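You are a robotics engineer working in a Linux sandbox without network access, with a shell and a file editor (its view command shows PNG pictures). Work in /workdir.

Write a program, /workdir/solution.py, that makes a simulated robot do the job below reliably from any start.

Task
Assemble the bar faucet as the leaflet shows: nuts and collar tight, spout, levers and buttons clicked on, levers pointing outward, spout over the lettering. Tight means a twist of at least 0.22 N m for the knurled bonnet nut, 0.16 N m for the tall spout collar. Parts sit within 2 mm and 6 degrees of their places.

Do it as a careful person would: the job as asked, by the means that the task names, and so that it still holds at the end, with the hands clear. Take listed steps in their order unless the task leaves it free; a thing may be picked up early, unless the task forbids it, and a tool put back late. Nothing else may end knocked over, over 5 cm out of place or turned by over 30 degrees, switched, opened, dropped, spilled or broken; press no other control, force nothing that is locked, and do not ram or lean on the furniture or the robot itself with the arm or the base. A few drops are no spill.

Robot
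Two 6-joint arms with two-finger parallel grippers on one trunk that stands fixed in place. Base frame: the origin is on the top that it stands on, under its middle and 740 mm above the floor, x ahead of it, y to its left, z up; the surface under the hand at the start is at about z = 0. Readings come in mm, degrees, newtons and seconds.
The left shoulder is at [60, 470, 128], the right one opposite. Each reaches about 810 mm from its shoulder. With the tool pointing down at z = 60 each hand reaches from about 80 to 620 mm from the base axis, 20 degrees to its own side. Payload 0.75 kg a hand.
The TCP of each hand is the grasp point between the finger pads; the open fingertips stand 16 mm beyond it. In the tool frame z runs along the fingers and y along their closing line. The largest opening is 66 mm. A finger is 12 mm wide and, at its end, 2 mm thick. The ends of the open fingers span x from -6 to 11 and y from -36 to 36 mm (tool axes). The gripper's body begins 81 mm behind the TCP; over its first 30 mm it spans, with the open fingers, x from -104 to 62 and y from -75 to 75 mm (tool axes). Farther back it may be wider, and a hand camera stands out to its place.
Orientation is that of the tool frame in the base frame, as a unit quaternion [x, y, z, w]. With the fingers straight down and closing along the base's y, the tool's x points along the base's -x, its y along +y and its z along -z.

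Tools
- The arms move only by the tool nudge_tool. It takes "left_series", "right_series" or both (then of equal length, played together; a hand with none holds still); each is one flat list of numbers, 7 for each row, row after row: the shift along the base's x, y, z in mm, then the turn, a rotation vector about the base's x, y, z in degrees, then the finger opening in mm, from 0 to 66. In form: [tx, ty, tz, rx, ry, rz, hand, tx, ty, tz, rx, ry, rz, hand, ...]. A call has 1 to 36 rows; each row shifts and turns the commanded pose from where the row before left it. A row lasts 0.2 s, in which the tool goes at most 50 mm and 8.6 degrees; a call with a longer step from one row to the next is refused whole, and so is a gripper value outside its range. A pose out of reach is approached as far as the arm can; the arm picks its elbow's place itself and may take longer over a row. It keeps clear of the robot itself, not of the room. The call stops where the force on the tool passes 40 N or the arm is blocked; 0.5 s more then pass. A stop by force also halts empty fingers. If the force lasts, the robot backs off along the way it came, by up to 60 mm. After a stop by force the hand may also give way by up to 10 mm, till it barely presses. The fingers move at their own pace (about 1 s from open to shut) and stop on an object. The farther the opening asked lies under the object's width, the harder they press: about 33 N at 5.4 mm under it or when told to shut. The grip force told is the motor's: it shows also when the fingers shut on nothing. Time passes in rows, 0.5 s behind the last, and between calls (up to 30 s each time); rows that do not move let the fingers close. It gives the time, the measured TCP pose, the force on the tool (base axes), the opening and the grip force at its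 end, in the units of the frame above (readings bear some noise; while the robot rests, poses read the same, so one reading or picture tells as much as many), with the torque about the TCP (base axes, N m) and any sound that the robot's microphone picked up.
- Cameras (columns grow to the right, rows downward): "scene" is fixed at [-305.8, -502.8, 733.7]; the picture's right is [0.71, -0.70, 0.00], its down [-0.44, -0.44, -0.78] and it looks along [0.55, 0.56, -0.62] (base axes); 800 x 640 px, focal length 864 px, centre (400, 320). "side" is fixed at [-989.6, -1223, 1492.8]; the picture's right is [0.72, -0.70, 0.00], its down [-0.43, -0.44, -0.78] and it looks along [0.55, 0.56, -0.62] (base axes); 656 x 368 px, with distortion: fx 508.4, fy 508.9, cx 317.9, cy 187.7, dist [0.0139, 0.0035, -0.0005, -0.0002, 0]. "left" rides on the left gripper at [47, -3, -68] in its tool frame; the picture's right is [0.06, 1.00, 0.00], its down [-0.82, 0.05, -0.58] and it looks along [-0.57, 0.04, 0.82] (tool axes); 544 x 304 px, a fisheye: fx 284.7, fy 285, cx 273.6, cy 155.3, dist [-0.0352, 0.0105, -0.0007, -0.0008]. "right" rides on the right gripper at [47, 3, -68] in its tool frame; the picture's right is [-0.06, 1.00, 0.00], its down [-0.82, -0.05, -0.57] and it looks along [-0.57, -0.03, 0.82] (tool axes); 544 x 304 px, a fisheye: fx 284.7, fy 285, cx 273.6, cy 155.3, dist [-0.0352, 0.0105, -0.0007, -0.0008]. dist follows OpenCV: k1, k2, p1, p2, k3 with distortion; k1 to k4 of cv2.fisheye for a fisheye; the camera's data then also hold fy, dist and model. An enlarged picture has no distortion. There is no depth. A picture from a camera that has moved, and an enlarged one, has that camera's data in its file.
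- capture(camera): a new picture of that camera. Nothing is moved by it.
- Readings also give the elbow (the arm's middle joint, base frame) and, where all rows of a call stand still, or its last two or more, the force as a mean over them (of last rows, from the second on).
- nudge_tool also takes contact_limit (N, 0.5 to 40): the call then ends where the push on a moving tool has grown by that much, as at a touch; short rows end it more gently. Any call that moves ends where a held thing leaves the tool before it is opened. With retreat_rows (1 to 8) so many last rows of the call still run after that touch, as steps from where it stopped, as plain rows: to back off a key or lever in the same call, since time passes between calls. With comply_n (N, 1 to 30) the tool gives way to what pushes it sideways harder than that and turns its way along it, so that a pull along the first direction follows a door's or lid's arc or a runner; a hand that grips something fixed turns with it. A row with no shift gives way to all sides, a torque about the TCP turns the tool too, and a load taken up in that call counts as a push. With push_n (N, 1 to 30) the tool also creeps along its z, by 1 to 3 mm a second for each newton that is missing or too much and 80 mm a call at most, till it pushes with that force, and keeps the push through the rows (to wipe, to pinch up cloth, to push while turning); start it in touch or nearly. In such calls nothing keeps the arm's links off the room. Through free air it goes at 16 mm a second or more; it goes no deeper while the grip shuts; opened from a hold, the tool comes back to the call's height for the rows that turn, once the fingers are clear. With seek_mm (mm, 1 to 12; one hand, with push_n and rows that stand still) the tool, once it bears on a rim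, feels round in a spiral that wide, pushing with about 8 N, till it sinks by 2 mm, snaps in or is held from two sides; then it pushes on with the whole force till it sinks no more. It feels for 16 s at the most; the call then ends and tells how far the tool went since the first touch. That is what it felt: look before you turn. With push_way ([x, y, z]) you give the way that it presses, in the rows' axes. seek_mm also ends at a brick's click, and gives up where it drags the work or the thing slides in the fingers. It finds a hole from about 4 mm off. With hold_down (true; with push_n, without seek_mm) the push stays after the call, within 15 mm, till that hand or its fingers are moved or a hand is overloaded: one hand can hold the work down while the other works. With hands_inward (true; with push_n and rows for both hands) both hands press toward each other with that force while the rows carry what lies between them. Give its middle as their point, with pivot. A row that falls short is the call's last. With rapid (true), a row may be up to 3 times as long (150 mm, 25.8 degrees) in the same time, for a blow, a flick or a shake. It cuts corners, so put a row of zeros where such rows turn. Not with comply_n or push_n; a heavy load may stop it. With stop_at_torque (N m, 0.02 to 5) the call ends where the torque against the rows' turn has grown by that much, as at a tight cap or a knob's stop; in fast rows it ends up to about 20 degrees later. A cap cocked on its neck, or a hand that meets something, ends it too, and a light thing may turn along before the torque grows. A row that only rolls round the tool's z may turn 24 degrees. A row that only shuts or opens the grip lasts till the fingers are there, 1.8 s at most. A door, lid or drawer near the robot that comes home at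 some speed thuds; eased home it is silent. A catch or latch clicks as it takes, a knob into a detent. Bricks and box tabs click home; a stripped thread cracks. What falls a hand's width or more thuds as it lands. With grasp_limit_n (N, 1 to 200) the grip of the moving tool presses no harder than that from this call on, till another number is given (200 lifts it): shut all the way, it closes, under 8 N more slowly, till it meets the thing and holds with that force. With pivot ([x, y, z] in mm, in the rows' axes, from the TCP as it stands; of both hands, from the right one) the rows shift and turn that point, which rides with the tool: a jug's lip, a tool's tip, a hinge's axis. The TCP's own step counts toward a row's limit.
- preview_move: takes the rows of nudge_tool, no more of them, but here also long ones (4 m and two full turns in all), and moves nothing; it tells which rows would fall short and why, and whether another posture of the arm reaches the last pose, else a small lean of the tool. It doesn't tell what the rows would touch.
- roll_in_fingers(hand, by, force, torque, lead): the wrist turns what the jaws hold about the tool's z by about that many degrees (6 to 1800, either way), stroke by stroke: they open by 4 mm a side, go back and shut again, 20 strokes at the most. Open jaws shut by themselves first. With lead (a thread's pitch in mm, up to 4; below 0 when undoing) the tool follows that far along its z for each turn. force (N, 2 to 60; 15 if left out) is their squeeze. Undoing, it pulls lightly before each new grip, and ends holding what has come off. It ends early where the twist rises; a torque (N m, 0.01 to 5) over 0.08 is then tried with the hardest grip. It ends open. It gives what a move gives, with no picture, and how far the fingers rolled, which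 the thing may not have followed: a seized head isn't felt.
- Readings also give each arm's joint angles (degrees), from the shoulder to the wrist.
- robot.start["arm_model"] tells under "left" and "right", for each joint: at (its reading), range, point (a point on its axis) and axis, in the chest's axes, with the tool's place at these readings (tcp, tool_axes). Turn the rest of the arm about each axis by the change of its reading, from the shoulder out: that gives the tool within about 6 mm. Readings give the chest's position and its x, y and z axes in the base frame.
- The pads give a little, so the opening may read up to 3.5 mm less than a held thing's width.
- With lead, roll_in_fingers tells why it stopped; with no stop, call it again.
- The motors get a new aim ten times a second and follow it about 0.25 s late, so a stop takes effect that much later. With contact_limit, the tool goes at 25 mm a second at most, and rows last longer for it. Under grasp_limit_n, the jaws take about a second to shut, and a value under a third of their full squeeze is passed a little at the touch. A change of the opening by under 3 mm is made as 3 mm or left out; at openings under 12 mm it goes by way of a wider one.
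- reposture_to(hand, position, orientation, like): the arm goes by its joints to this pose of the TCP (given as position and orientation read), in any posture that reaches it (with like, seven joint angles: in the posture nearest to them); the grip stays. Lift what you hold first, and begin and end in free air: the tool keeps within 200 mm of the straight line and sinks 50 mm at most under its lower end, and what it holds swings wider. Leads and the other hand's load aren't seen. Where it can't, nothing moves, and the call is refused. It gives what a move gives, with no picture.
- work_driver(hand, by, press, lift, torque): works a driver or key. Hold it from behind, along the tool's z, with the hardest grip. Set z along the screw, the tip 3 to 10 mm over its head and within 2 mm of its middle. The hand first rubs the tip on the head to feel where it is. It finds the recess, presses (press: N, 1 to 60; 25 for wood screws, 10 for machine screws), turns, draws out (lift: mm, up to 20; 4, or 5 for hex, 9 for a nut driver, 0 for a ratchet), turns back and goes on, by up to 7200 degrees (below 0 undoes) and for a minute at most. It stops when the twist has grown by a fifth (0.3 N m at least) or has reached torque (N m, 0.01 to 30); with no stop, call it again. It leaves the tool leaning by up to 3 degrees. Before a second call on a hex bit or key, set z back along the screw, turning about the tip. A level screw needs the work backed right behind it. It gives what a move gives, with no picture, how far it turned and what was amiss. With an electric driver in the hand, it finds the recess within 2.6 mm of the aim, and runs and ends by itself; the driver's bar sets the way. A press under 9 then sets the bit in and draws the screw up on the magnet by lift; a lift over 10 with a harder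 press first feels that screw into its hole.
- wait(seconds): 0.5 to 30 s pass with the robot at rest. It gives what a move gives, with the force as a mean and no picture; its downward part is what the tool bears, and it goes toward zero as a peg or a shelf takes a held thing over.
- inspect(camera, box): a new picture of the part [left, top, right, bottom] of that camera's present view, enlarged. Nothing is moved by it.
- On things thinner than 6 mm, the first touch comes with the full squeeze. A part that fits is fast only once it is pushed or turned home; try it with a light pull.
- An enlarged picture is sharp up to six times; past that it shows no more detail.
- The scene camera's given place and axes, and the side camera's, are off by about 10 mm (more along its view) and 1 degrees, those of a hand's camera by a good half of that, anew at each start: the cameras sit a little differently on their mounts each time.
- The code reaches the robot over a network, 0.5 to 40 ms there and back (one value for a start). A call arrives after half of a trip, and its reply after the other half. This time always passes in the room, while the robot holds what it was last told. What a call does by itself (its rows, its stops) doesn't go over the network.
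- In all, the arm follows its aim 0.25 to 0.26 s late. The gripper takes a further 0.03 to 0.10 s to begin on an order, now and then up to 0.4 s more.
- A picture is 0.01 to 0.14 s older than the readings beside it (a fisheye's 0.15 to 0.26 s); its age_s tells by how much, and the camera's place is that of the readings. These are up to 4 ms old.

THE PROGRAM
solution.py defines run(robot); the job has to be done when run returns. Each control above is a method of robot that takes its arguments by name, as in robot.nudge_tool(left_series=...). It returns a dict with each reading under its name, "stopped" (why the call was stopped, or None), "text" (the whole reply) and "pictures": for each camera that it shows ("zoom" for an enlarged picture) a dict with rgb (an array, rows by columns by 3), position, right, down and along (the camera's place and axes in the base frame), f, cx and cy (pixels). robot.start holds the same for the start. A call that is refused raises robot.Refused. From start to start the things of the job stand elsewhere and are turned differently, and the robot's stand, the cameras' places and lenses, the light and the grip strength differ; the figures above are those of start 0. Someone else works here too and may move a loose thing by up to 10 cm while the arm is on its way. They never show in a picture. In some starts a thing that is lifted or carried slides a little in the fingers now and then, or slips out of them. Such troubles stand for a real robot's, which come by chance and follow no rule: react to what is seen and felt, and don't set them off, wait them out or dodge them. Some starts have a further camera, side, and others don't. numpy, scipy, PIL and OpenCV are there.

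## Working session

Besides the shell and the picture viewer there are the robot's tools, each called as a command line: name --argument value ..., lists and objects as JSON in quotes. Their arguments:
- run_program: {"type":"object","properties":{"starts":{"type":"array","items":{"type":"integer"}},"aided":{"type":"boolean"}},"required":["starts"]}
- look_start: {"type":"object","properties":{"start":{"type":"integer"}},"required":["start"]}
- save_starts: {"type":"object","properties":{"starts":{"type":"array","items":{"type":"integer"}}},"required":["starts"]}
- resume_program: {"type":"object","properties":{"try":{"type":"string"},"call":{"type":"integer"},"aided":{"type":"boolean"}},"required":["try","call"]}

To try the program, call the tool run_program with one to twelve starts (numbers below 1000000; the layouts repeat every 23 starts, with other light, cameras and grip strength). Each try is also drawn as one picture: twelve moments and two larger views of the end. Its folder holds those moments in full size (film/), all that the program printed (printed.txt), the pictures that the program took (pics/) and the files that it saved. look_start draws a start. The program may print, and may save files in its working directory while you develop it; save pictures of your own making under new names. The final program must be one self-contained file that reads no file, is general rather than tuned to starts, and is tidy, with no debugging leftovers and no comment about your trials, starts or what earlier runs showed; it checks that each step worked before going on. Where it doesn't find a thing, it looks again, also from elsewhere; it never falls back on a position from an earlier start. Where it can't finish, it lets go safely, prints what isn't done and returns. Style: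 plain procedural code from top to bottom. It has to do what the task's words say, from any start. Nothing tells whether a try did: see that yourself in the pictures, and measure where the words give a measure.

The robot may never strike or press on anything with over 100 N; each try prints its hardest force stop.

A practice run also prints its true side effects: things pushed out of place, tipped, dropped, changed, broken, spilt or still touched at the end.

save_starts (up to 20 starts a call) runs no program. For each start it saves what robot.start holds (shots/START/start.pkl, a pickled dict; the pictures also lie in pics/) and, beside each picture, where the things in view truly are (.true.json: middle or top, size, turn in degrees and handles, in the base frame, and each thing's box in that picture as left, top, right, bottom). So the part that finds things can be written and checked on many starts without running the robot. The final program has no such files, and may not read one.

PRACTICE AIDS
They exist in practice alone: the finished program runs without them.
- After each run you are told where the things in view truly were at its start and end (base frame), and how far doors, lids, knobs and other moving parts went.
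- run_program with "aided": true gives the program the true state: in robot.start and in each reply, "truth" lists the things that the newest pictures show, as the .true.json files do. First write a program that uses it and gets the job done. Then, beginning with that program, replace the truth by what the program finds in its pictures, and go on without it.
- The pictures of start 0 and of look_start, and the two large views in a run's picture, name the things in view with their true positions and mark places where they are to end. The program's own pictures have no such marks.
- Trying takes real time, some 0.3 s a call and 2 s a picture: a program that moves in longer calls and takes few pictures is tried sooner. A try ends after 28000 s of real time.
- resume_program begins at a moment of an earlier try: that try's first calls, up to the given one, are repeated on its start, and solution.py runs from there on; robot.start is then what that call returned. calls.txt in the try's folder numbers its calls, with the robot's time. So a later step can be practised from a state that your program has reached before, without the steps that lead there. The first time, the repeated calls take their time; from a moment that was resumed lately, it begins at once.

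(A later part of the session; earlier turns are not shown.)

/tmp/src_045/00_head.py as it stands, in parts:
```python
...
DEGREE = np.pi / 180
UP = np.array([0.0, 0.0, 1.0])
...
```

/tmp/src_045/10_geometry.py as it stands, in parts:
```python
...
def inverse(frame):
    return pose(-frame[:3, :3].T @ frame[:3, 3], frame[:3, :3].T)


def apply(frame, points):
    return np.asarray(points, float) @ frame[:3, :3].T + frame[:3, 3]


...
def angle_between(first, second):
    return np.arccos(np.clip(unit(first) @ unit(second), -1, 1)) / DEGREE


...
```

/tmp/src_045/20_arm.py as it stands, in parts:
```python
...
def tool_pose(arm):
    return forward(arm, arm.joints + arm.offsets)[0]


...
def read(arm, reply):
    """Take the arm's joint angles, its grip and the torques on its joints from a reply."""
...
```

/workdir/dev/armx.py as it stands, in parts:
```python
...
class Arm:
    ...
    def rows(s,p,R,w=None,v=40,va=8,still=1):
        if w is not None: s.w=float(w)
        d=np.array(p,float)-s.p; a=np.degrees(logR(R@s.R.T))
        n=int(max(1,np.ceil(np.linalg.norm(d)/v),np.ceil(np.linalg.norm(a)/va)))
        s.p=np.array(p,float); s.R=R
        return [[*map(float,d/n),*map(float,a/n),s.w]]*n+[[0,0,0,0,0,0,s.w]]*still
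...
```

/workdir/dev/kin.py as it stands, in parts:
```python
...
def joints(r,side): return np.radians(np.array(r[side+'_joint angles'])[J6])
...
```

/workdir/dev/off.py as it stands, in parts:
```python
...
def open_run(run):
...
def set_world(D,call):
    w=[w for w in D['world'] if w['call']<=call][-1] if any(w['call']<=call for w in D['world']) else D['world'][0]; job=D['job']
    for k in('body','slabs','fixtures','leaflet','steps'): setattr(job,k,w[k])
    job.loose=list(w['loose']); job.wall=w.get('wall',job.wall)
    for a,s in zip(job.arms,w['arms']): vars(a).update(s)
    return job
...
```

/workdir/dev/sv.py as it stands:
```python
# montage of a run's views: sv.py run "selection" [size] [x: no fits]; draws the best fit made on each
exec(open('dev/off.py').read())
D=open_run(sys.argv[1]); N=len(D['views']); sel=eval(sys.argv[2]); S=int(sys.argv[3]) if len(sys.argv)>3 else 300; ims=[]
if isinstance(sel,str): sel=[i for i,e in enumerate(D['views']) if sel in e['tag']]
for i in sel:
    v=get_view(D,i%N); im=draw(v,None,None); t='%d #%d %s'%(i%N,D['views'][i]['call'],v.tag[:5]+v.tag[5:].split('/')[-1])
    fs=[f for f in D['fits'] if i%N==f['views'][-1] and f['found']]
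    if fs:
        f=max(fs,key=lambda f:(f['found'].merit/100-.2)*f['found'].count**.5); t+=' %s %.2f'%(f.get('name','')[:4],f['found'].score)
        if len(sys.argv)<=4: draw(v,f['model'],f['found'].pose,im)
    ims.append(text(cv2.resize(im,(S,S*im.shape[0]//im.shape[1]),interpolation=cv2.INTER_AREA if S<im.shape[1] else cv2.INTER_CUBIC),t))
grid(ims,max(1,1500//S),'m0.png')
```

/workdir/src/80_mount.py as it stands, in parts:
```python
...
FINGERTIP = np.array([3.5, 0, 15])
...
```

```bash
cd /workdir && ./lg 046_start327 815 900 150 | grep -v -E "fit (button|lever)|free_hand" | head -90
```

```text
#822 v299 -> take_hold w 14.5 tq [0.8 -2.4 -1.5 -0. 0.3 -0. ]
#824 v300 -> sight_held True [2.7 -0.8 18.9] z [-0.7 0. -10. ]
#826 v301 fit asm 0.55 n448 moved [0.6 -0.4 -0.2 0.3 0. 0. ]
#826 v301 -> sight_body [296.8 -32.7 72.2] tilt 0 yaw -4
#827 v302 -> sight_held True [8.7 -0.2 34.4] z [3.1 0. -9.5]
#830 v302 !! heard: pop
#831 v302 !! heard: snap
#832 v302 !! heard: pop
#833 v302 !! heard: snap
#834 v302 !! stopped in row 29 (left hand): the force on the tool passed its limit at 40 N (the readings are from after the stop)
#835 v303 -> sight_held True [-3. -0.5 23.4] z [4.6 -0. -8.9]
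#836 v303 !! heard: pop | stopped in row 12 (left hand): the force on the tool passed its limit at 40 N (the readings are from after the stop)
#836 v303 -> bring_over [-9.7 74.7 -40.3] tilt 2 yaw 29 cpu 1.2
#836 v303 -> sink True [-9.7 74.7 -40.3] tilt 2 yaw 29 w 14.5 tq [-0. -0.1 -2.4 0.1 0.3 0. ]
#838 v303 check <button 1> left
#839 v304 fit asm 0.11 n305 moved [-1.4 -1. 0.2 -0.1 0.1 0.7]
#839 v304 fit asm 0.37 n288 moved [15.9 -26.3 -1. -0.1 -0.2 -4.6]
#840 v305 fit asm 0.11 n305 moved [-1.4 -1.1 0.3 -0.1 0. 0.6]
#840 v305 fit asm 0.37 n288 moved [15.9 -26.3 -1. -0.1 -0.2 -4.6]
#840 v305 TROUBLE the tap body is not where it was @ carry_out/check/sight_body
#840 v305 recover <button 1>
#841 v305 regain_body left
#844 v307 fit asm 0.47 n840 moved [14.2 -25.6 -0.2 -0.1 -0.1 -4.8]
#844 v307 carry_out <button 1>
#844 v307 check <button 1> None
#847 v308 fit asm 0.55 n742 moved [0.4 -0.8 -0.3 -0.2 0.1 0. ]
#847 v308 -> sight_body [311.5 -59. 71.7] tilt 0 yaw -9
#848 v309 fit asm 0.79 n24 moved [-0.7 1.1 -3.6 -0.3 -0.1 -0. ]
#848 v309 -> check_part None
#850 v310 fit asm 0.56 n796 moved [0. 0.3 0.5 0. -0.1 0. ]
#850 v310 -> sight_body [311.5 -58.8 72.2] tilt 0 yaw -9
#851 v311 fit asm 0.80 n24 moved [-1.5 0.1 -3.5 0.2 -0.4 0.1]
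#851 v311 -> check_part None
#851 v311 TROUBLE the button is not on its spot @ carry_out
#851 v311 recover <button 1>
#852 v311 regain_body right
#855 v313 fit asm 0.58 n795 moved [-0.1 -0. -0.3 0.1 0.1 0.1]
#855 v313 carry_out <button 1>
#858 v315 -> identify at [296. 46.] (red button [288.7 48.4 40. ] tilt 1 yaw 0 m2.6) cpu 1.6
#860 v317 -> plan_for plan right cost 32 slant 0 place False cpu 3.2
#860 v317 examine right (red button [288.7 48.4 40. ] tilt 1 yaw 0 m2.6)
#862 v318 -> identify at [288.7 48.4] (red button [288.5 47.8 41. ] tilt 0 yaw 0 m2.4) cpu 1.8
#867 v322 -> examine (red button [288.4 47.7 41.2] tilt 0 yaw -0 m2.4) cpu 4.7
#867 v322 -> plan_for plan right cost 33 slant 0 place False cpu 2.4
#867 v322 take_hold right (red button [288.4 47.7 41.2] tilt 0 yaw -0 m2.4) grip [-3.2 0.9 15.5] sl0 open 36
#876 v324 -> take_hold w 14.8 tq [0.1 -3.2 -2.2 -0.1 0.4 -0. ]
#878 v325 -> sight_held True [4.2 0.1 11.6] z [-0.9 0.1 -10. ]
#880 v326 fit asm 0.59 n328 moved [0.2 0.2 0.4 -0.2 0.1 -0.1]
#880 v326 -> sight_body [311.6 -58.5 72.3] tilt 0 yaw -9
#881 v327 -> sight_held True [3.7 -0.1 12.5] z [-0.1 0. -10. ]
#884 v328 -> sight_held True [3.7 -0.1 12.6] z [-0.2 0. -10. ]
#889 v328 -> bring_over [-0.5 50.6 47.4] tilt 1 yaw -90
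#890 v328 -> sink True [-0.1 50.7 45.2] tilt 1 yaw -90 w 14.8 tq [0.4 -3.5 -4.1 -0.2 0.5 0. ]
#891 v328 !! heard: snap
#892 v328 check <button 1> right
#893 v329 fit asm 0.56 n372 moved [-0.1 -0.2 0.6 -0. 0. -0.1]
#893 v329 -> sight_body [311.5 -58.8 72.9] tilt 0 yaw -9
#894 v330 fit asm 0.81 n24 moved [0.2 0.1 0.1 -0. 0.3 -0. ]
#894 v330 -> check_part [0.2 50.9 44.1] tilt 0 yaw -90
#894 v330 carry_out <button -1>
#894 v330 -> plan_for plan right cost 14 slant 0 place False cpu 4.4
#894 v330 examine right (blue button [390.9 -273.4 14.6] tilt 0 yaw -0 m2.6)
#896 v331 -> identify at [390.9 -273.4] (blue button [390.5 -273. 14.8] tilt 0 yaw 0 m2.5) cpu 1.8
#900 v335 -> identify at [370. -266.] (blue button [390.4 -273. 14.8] tilt 0 yaw -0 m2.7) cpu 1.5
```

```bash
cd /workdir && cat > dev/tj.py <<'E'
exec(open('dev/off.py').read())
D=open_run(sys.argv[1]); a,b=int(sys.argv[2]),int(sys.argv[3]); job=set_world(D,a)
for m in D['move']:
    if a<=m['call']<=b:
        job.body=[v for v in D['views'] if v['call']<=m['call']][-1]['body']
        side='left' if 'left_series' in m['args'] else 'right'; arm=job.arms[side=='right']; rows=np.reshape(m['args'][side+'_series'],(-1,7))
        read(arm,m['reply']); T=inverse(job.body)@tool_pose(arm)
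        print(m['call'],side[0],m['tag'][-20:].ljust(20),'n%d'%len(rows),rows[:,:6].sum(0).round(0),'tip',apply(T,FINGERTIP).round(1),'tilt %.0f'%angle_between(T[:3,2],-UP),'w%.0f'%arm.width,np.round(m['reply'][side+'_ft_force']),'el %.0f'%(arm.joints[2]/DEGREE),m['reply'].get('heard') or '',m['reply']['stopped'] and 'STOP' or '')
E
python dev/tj.py 046_start327 816 838; python dev/sv.py 046_start327 "[297,298,299,301,302,303,309,329]" 370
```

```text
816 l take_again/take_hold n3 [ 3.  1. -7.  0. -0.  0.] tip [ 1.3 49.8 61.7] tilt 28 w36 [-0. -2.  7.] el 94  
817 l take_again/take_hold n2 [-2. -1. -3.  0.  0.  0.] tip [ 0.7 49.4 56.9] tilt 28 w36 [-0.  2.  3.] el 95  
819 l take_again/take_hold n3 [ 0.  1. -6.  0. -1.  0.] tip [ 1.1 50.8 50.5] tilt 28 w36 [ 2. -2.  7.] el 96  
820 l take_again/take_hold n2 [-0. -0. -2. -0. -0.  0.] tip [ 1.3 49.8 50.4] tilt 29 w36 [ 2. -1.  6.] el 96  
821 l take_again/take_hold n2 [ 2.  3. -2.  0.  0.  0.] tip [ 1.7 50.6 49.2] tilt 28 w36 [-1. -0.  4.] el 96  
822 l take_again/take_hold n2 [0. 0. 0. 0. 0. 0.] tip [ 1.5 51.4 48.3] tilt 28 w14 [-2. -1.  7.] el 96  
823 l tt1:put_on_anew/lift n7 [-1. -1. 59. -3. -1. -0.] tip [ 1.6 51.  83.6] tilt 28 w14 [-0. -2. -9.] el 92  
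825 l ring_over/bring_over n10 [  0.  -8. -27.  22.  15.  -4.] tip [-0.4 52.3 73.5] tilt 4 w14 [-11.  17.  -6.] el 64  
828 l ring_over/bring_over n4 [-2. 10. -4. 19. 11. -3.] tip [-7.7 65.3 70.1] tilt 18 w14 [-13.  21.  -6.] el 24  
829 l ring_over/bring_over n7 [ -4.  14. -16.   0.  -1.  -0.] tip [-11.1  80.2  36.4] tilt 20 w14 [ 16. -30.   5.] el 43  
830 l ring_over/bring_over n10 [ 12. -29. -19.  -1.   0.   1.] tip [ 2.6 58.3 41.4] tilt 18 w14 [-11.  22.   5.] el 21 pop 
831 l ring_over/bring_over n5 [-7.  3.  8. -2. -1. -1.] tip [-1.5 55.1 41.2] tilt 15 w14 [ 7. -9.  7.] el 34 snap 
832 l ring_over/bring_over n4 [ 7. -3. -2.  2.  2.  1.] tip [ 1.  50.3 44.5] tilt 17 w14 [-5.  8.  3.] el 15 pop 
833 l ring_over/bring_over n5 [-74. 156. -61.   1.  -2.  -2.] tip [-78.1 205.4 -26. ] tilt 19 w14 [  7. -15.  -2.] el 102 snap 
834 l ring_over/bring_over n36 [  58. -134.  -31.   -1.    2.    4.] tip [-25.8 109.8 -38. ] tilt 20 w14 [ 11. -18.   5.] el 69  STOP
836 l ring_over/bring_over n14 [ 15. -42.  -8.   6.   5.   0.] tip [-10.5  76.9 -29.9] tilt 25 w14 [ 15. -27.   6.] el 42 pop STOP
837 l utt1:put_on/leave_on n2 [0. 0. 0. 0. 0. 0.] tip [-10.6  77.3 -30.1] tilt 25 w28 [ 14. -27.   6.] el 43  
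838 l utt1:put_on/leave_on n9 [ 1. -1. 75. -6. -4. -0.] tip [-9.6 75.2 28.7] tilt 20 w28 [ 1. -3. -8.] el 42  
```

View /workdir/m0.png

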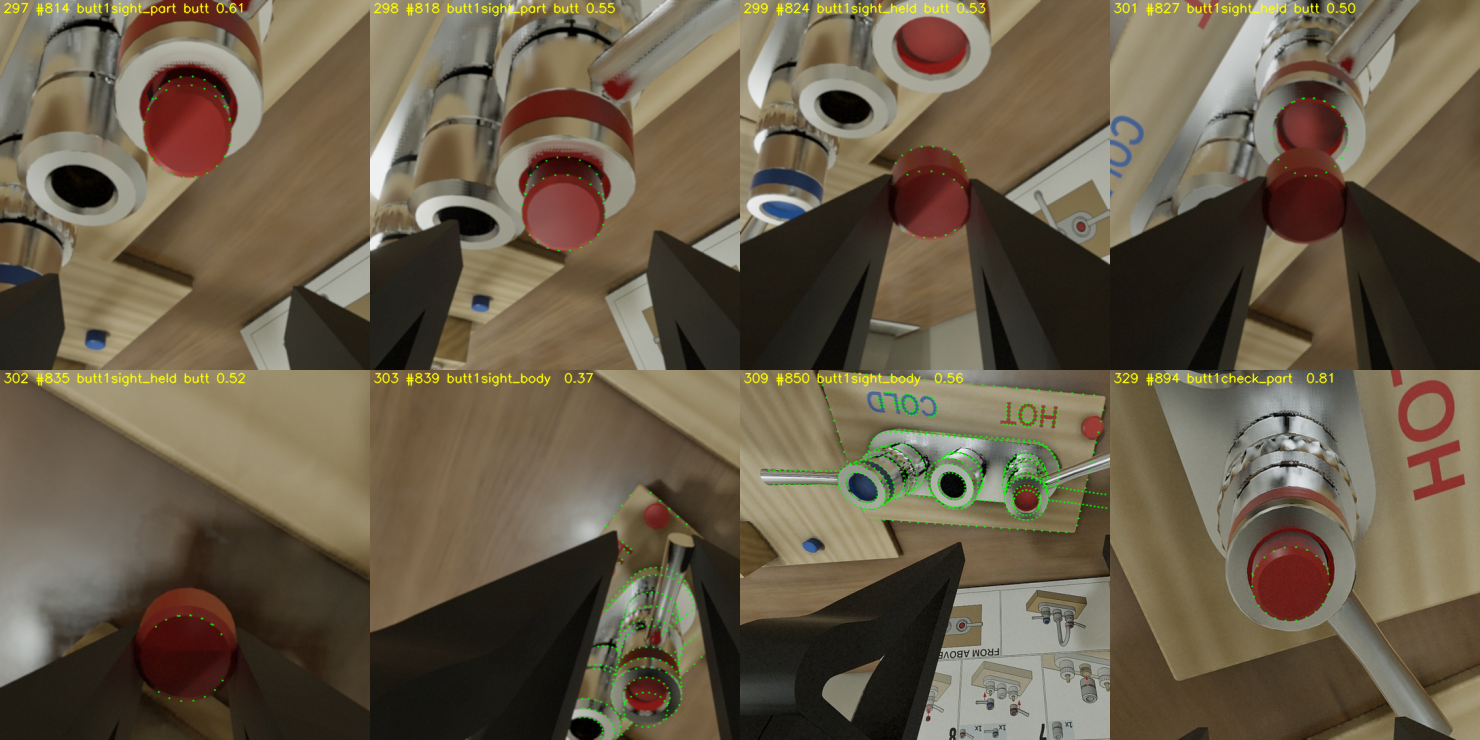

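```bash
cd /workdir && grep -n -E "passed its limit|click_on +<button" runs/046_start323/log.txt | sed -e 's/  */ /g' | cut -c1-70; python dev/tj.py 046_start323 948 986 | cut -c1-150
```

```text
644:#896 v306 click_on <button 1>
689:#942 v321 click_on <button -1>
699:#965 v324 click_on <button -1>
703:#981 v325 !! stopped in row 3 (right hand): the force on the tool 
704:#982 v325 !! stopped in row 6 (right hand): the force on the tool 
705:#983 v325 !! stopped in row 6 (right hand): the force on the tool 
781:#1052 v351 click_on <button -1>
948 r :click_on/stand_over n2 [ 2. -2. -4. -0.  0. -0.] tip [  0.1 -50.5  56.3] tilt 1 w0 [10. 19.  9.] el 64  
949 r :click_on/stand_over n2 [ 0. -0. -4.  0. -0.  0.] tip [  0.3 -50.3  56.3] tilt 1 w0 [10. 17. 12.] el 65  
950 r :click_on/stand_over n2 [ 1.  1. -2.  0. -0.  0.] tip [  2.5 -49.3  56.6] tilt 2 w0 [ 7. 13. 11.] el 65  
951 r :click_on/stand_over n3 [-1. -0. -2. -1.  1. -0.] tip [  0.7 -51.   56.5] tilt 1 w0 [-6. -8.  1.] el 64  
952 r :click_on/stand_over n2 [-0.  0. -4. -0.  0.  0.] tip [  0.  -50.4  56.1] tilt 0 w0 [-10. -16.   0.] el 64  
953 r :click_on/stand_over n2 [-0. -1. -8. -1.  0.  0.] tip [  0.1 -50.4  56. ] tilt 0 w0 [ 2.  6. 18.] el 64  
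954 r :click_on/stand_over n2 [ 2.  2. 11.  1. -1.  0.] tip [  1.7 -49.5  56.3] tilt 1 w0 [-1. -0.  8.] el 63  
955 r :click_on/press_home n6 [ -3.  -2. -14.  -2.   1.  -0.] tip [  1.7 -49.6  56.2] tilt 1 w0 [ 5.  8. 19.] el 63  
956 r :click_on/press_home n6 [-1. -1. -7. -1.  1. -0.] tip [  0.2 -50.4  55.7] tilt 0 w0 [-2. -3. 21.] el 64  
957 r :click_on/press_home n6 [-1. -1. -7. -1.  0.  0.] tip [  0.1 -50.5  55.6] tilt 1 w0 [-2. -1. 26.] el 64  
958 r :click_on/press_home n6 [-1. -1. -6. -1.  0. -0.] tip [  0.1 -50.6  55.5] tilt 1 w0 [ 2.  3. 31.] el 64  
959 r :click_on/press_home n6 [-1. -1. -4. -0.  0. -0.] tip [ -0.  -51.   55.2] tilt 1 w0 [ 4.  8. 36.] el 64  
960 r :click_on/press_home n6 [ 0.  0.  0.  0. -0.  0.] tip [ -0.1 -51.1  55.1] tilt 1 w0 [ 6.  8. 37.] el 64  
961 r :click_on/press_home n6 [ 5.  8. 49.  6. -4.  0.] tip [  1.8 -48.5  58.9] tilt 1 w0 [-5. -9. -3.] el 63  
962 r 1:carry_out/click_on n9 [-0. -0. 57. -0.  0. -0.] tip [  2.4 -48.1 120.5] tilt 1 w0 [-11. -20.  -9.] el 50  
963 r 1:carry_out/click_on n2 [0. 0. 0. 0. 0. 0.] tip [  2.5 -48.  120.5] tilt 1 w66 [0. 1. 2.] el 50  
966 r :click_on/stand_over n4 [ -4.  -4. -15.  -0.   0.  -0.] tip [  0.3 -51.3  91.5] tilt 1 w30 [ 3.  4. -4.] el 56  
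968 r :click_on/stand_over n7 [ -1.  -1. -28.  -1.   1.   1.] tip [ -2.2 -53.1  64.4] tilt 1 w0 [13. 21.  5.] el 61  
969 r :click_on/stand_over n3 [ 4.  1. -9.  1. -1. -1.] tip [  0.4 -49.9  59.4] tilt 0 w0 [10. 17.  5.] el 62  
970 r :click_on/stand_over n3 [-0. -1. -6. -0.  0.  1.] tip [  1.  -50.8  55.1] tilt 0 w0 [11. 19.  7.] el 63  
971 r :click_on/stand_over n2 [-3.  1. -4. -0. -0. -0.] tip [  0.6 -51.5  54.9] tilt 0 w0 [13. 16.  9.] el 64  
972 r :click_on/stand_over n2 [-1.  1. -4.  0. -0. -0.] tip [  0.6 -51.5  54.9] tilt 1 w0 [11. 15. 11.] el 65  
973 r :click_on/stand_over n2 [-1.  1. -4.  0. -0.  0.] tip [  0.7 -51.3  54.9] tilt 1 w0 [11. 12. 14.] el 65  
974 r :click_on/stand_over n2 [ 1.  4. -0. -1.  1.  0.] tip [  1.  -50.3  55.3] tilt 1 w0 [ -9. -18.  -2.] el 64  
975 r :click_on/stand_over n2 [ 1. -2. -4. -1.  1. -0.] tip [  1.1 -50.4  55.1] tilt 1 w0 [ -9. -17.   2.] el 64  
976 r :click_on/stand_over n2 [-2. -3. -0. -0.  0.  0.] tip [  0.8 -51.   54.9] tilt 0 w0 [-1. -2.  8.] el 64  
977 r :click_on/stand_over n2 [ 0.  1. -4.  0.  0. -1.] tip [  0.9 -50.9  54.8] tilt 0 w0 [ -8. -15.   5.] el 64  
978 r :click_on/press_home n6 [-3. -3. -6. -1.  1.  0.] tip [  0.9 -50.7  54.6] tilt 1 w0 [10. 12. 21.] el 64  
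979 r :click_on/press_home n6 [-1. -1. -7. -1.  1. -0.] tip [  0.1 -51.7  54.3] tilt 1 w0 [ 7.  8. 23.] el 64  
980 r :click_on/press_home n6 [-1. -1. -7. -1.  0.  0.] tip [  0.  -51.9  54.1] tilt 0 w0 [10. 11. 30.] el 65  
981 r :click_on/press_home n6 [-1. -1. -6. -1.  0.  0.] tip [ -0.1 -51.9  54.5] tilt 1 w0 [5. 7. 4.] el 65  STOP
982 r :click_on/press_home n6 [ -5.  -7. -46.  -5.   3.   0.] tip [ -0.2 -52.5  54.3] tilt 0 w0 [4. 6. 4.] el 65  STOP
983 r :click_on/press_home n6 [ -5.  -7. -43.  -5.   3.  -0.] tip [ -0.3 -52.6  54.2] tilt 1 w0 [4. 7. 5.] el 65  STOP
984 r :click_on/press_home n6 [ 0.  1.  5.  1. -0. -0.] tip [ -0.5 -52.9  54.4] tilt 0 w0 [ 0.  0. -2.] el 65  
985 r 1:carry_out/click_on n9 [-0. -0. 52. -1.  1. -0.] tip [ -0.6 -51.  114.5] tilt 1 w0 [-11. -20.  -8.] el 52  
986 r 1:carry_out/click_on n2 [0. 0. 0. 0. 0. 0.] tip [ -0.5 -50.9 114.5] tilt 1 w66 [ -8. -11.  -3.] el 52  
```

```bash
cd /workdir && for s in 325 326; do grep -E "passed its limit|carry_out|-> +sight_body" runs/046_start$s/log.txt | sed -e 's/  */ /g; s/\[ /[/' | awk '/sight_body/{x=$5; y=$6; sub(/\[/,"",x); if(!n++||(x-px)^2+(y-py)^2>16) print $1,"body",x,y,$NF; px=x; py=y; next} /carry_out/{c=$4 $5; next} {print $1,"STOP in",c}' | tr '\n' ';'; echo; done
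```

```text
#181 body 312.9 0.8 0.1;#719 body 301.6 6.4 0.4;#737 body 292. 14.1 0.4;#919 STOP in <button1>;#921 STOP in <button1>;#922 STOP in <button1>;#1074 STOP in <spout0>;#1075 STOP in <spout0>;#1076 STOP in <spout0>;#1083 body 289.3 24.5 0.7;#1100 STOP in <spout0>;#1101 STOP in <spout0>;#1102 STOP in <spout0>;#1108 body 275.1 45.3 0.6;
#189 body 323.3 12.4 0.1;#1100 STOP in <button-1>;#1101 STOP in <button-1>;#1184 STOP in <spout0>;#1185 STOP in <spout0>;#1193 body 321.5 17.4 0.2;#1213 STOP in <spout0>;
```

```bash
cd /workdir && python dev/sv.py 046_start323 "[319,320,321,323,324,326]" 370 x; python dev/tj.py 046_start325 1058 1108 | cut -c1-150
```

```text
1058 l ing_over/watch_spout n4 [-9.  7. 11. -2. -1.  0.] tip [  3.7 109.5 251.1] tilt 21 w66 [ 10. -12.  11.] el 72  
1060 l ing_over/watch_spout n33 [-93. -41.  -9. -39.  57. 134.] tip [-102.1   75.8  246.7] tilt 31 w66 [  5. -12.  10.] el 86  
1062 r ring_over/bring_over n2 [  5.   3. -12.  -2.   2.   1.] tip [-1.   7.1 89.7] tilt 50 w13 [-12. -11.  -4.] el 96  
1063 r spou0:put_on/sink    n3 [ -1.  -2. -11.  -0.   0.   0.] tip [-1.   7.5 85.3] tilt 50 w13 [2. 1. 5.] el 97  
1064 r spou0:put_on/sink    n3 [-0. -0. -7.  0.  0. -0.] tip [-0.3  6.6 77.9] tilt 50 w13 [2. 1. 7.] el 97  
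1065 r spou0:put_on/sink    n3 [-3.  2. -7.  0.  0.  0.] tip [-0.5  6.8 70.4] tilt 51 w13 [1. 0. 4.] el 99  
1066 r spou0:put_on/sink    n3 [-1.  0. -7. -0.  0.  0.] tip [-0.7  6.7 63.7] tilt 50 w13 [4. 1. 6.] el 99  
1067 r spou0:put_on/sink    n3 [-0.  0. -7. -0.  0.  0.] tip [-0.9  6.8 54.5] tilt 50 w13 [-1. -2.  2.] el 100  
1068 r spou0:put_on/sink    n3 [-0.  0. -7.  0.  0. -0.] tip [-0.4  7.3 47.8] tilt 50 w13 [ 2. -2.  5.] el 99  
1069 r spou0:put_on/sink    n2 [-1. -0. -3.  0. -0. -0.] tip [-0.1  7.8 47.2] tilt 51 w13 [ 6.  1. 10.] el 100  
1070 r spou0:put_on/sink    n2 [-1. -1. -2. -1. -0.  0.] tip [-0.1  7.8 47.1] tilt 51 w13 [8. 4. 9.] el 100  
1071 r :leave_on/press_home n6 [ -1. -12. -26.  -5.  -2.   3.] tip [-1.4  4.1 44.1] tilt 49 w13 [ 4.  8. 18.] el 100  
1072 r :leave_on/press_home n6 [ -2.  -6. -12.  -2.  -1.   1.] tip [-1.6  1.9 41.3] tilt 48 w13 [ 4. 13. 22.] el 101  
1073 r :leave_on/press_home n6 [ -1.  -7. -12.  -2.  -1.   1.] tip [-1.9  1.6 40.8] tilt 47 w13 [ 4. 16. 25.] el 100  
1074 r :leave_on/press_home n6 [ -2.  -6. -16.  -2.   0.   1.] tip [-1.8  1.6 40.8] tilt 47 w13 [-4. -3. -1.] el 100  STOP
1075 r :leave_on/press_home n6 [-11. -18. -55.  -6.   3.   1.] tip [-1.5  1.4 40.9] tilt 48 w13 [-4. -2. -4.] el 101  STOP
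1076 r :leave_on/press_home n6 [-12. -16. -58.  -6.   5.  -0.] tip [-0.6  1.3 40.4] tilt 48 w13 [-5. -4. -1.] el 101  STOP
1077 r :leave_on/press_home n6 [-5. 20. 25.  8.  9. -7.] tip [ 1.4 16.2 54.8] tilt 55 w13 [ 8. -0. -3.] el 103  
1078 r pou0:put_on/leave_on n2 [0. 0. 0. 0. 0. 0.] tip [-1.5 20.1 58. ] tilt 56 w26 [ 4.  3. -4.] el 103  
1079 r pou0:put_on/leave_on n3 [ 4. -4. -6. -1. -2. -0.] tip [ 2.2 18.7 55.9] tilt 56 w26 [ 8.  8. -2.] el 103  
1080 r pou0:put_on/leave_on n9 [  1. -51.  42.   1.  -0.   0.] tip [ -2.2 -29.6  96.7] tilt 56 w26 [ 8. 12. -3.] el 108  
1081 l pou0:carry_out/check n14 [ 81. 175. -78.  34.   7. -27.] tip [  0.  250.1 172.2] tilt 1 w66 [ 1. -2.  6.] el 98  
1082 r pou0:carry_out/check n19 [-79.  12. 113. -37. -30.  19.] tip [-80.9  -8.6 215.7] tilt 20 w66 [ -5. -15. -10.] el 61  
1085 r take_again/take_hold n13 [  74.   -9. -137.   27.   23.  -15.] tip [ -5.7 -38.9  85.8] tilt 46 w34 [3. 2. 6.] el 104  
1087 r take_again/take_hold n7 [ -2.  16. -20.   1.   2.  -2.] tip [ -5.1 -25.1  64.7] tilt 46 w34 [-0. -3.  5.] el 104  
1088 r take_again/take_hold n4 [ 1. 13. -1.  1. -0. -0.] tip [ -3.2 -14.4  59.6] tilt 47 w34 [ -8. -11.   0.] el 103  
1089 r take_again/take_hold n2 [-1.  3. -4. -0.  0.  0.] tip [ -4.  -11.4  56. ] tilt 47 w34 [ -8. -14.  -1.] el 103  
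1091 r take_again/take_hold n4 [-0.  8. -7. -0. -0. -0.] tip [-4.7 -4.8 48.4] tilt 46 w34 [ -8. -13.   1.] el 102  
1092 r take_again/take_hold n3 [ 1.  4. -2.  0. -0. -0.] tip [-3.1 -0.3 47.9] tilt 46 w34 [ -6. -14.   0.] el 101  
1093 r take_again/take_hold n2 [-2. -2. -7. -1.  0. -0.] tip [-2.7  1.1 45.3] tilt 47 w34 [2. 3. 6.] el 102  
1094 r take_again/take_hold n2 [0. 0. 0. 0. 0. 0.] tip [-1.5  0.7 44.9] tilt 47 w13 [-0. -5.  3.] el 102  
1095 r ry_out/turn_straight n7 [ 9.  3.  6.  3.  1. 20.] tip [-0.3  0.5 44.9] tilt 48 w13 [-12. -14.   0.] el 91  
1096 r ry_out/turn_straight n2 [-3.  3.  0.  0.  0.  0.] tip [-0.3  0.9 44.9] tilt 48 w13 [-12. -20.   2.] el 91  
1097 r :leave_on/press_home n6 [  2. -17. -33.  -6.  -3.   2.] tip [-0.9 -0.5 43.5] tilt 46 w13 [ 1.  3. 21.] el 90  
1098 r :leave_on/press_home n6 [  1.  -8. -13.  -3.  -1.   1.] tip [-0.9 -3.2 39.6] tilt 44 w13 [ 2.  9. 24.] el 90  
1099 r :leave_on/press_home n6 [  1.  -8. -12.  -2.  -1.   1.] tip [ 0.  -4.4 37.9] tilt 43 w13 [ 4. 18. 27.] el 90  
1100 r :leave_on/press_home n6 [ -0.  -7. -14.  -2.  -0.   1.] tip [ 0.5 -6.4 36.1] tilt 43 w13 [-5. -4. -3.] el 90  STOP
1101 r :leave_on/press_home n6 [-10. -18. -57.  -7.   4.   1.] tip [ 0.7 -6.4 36.2] tilt 43 w13 [-8. -7. -4.] el 90  STOP
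1102 r :leave_on/press_home n6 [-12. -15. -53.  -6.   4.   0.] tip [ 1.2 -6.3 36.5] tilt 45 w13 [0. 0. 2.] el 91  STOP
1103 r :leave_on/press_home n6 [-15.  30.  31.  10.  10.  -6.] tip [-9.2 20.4 55.5] tilt 55 w13 [ 0. -5. -3.] el 93  
1104 r rn_straight/leave_on n2 [0. 0. 0. 0. 0. 0.] tip [-9.7 24.5 61.4] tilt 56 w26 [-2. -3. -3.] el 93  
1105 r rn_straight/leave_on n3 [ 2. -5. -8. -2. -2.  1.] tip [-7.8 21.  55.4] tilt 54 w26 [ 4.  2. -2.] el 93  
1106 r rn_straight/leave_on n9 [ 13. -48.  43.   1.  -1.   0.] tip [  0.9 -26.   96.2] tilt 55 w26 [10. 13. -2.] el 96  
1107 r pou0:carry_out/check n16 [-79.  12. 114. -34. -27.  -3.] tip [-73.3  -6.7 219.8] tilt 19 w66 [ -7. -20. -15.] el 54  
```

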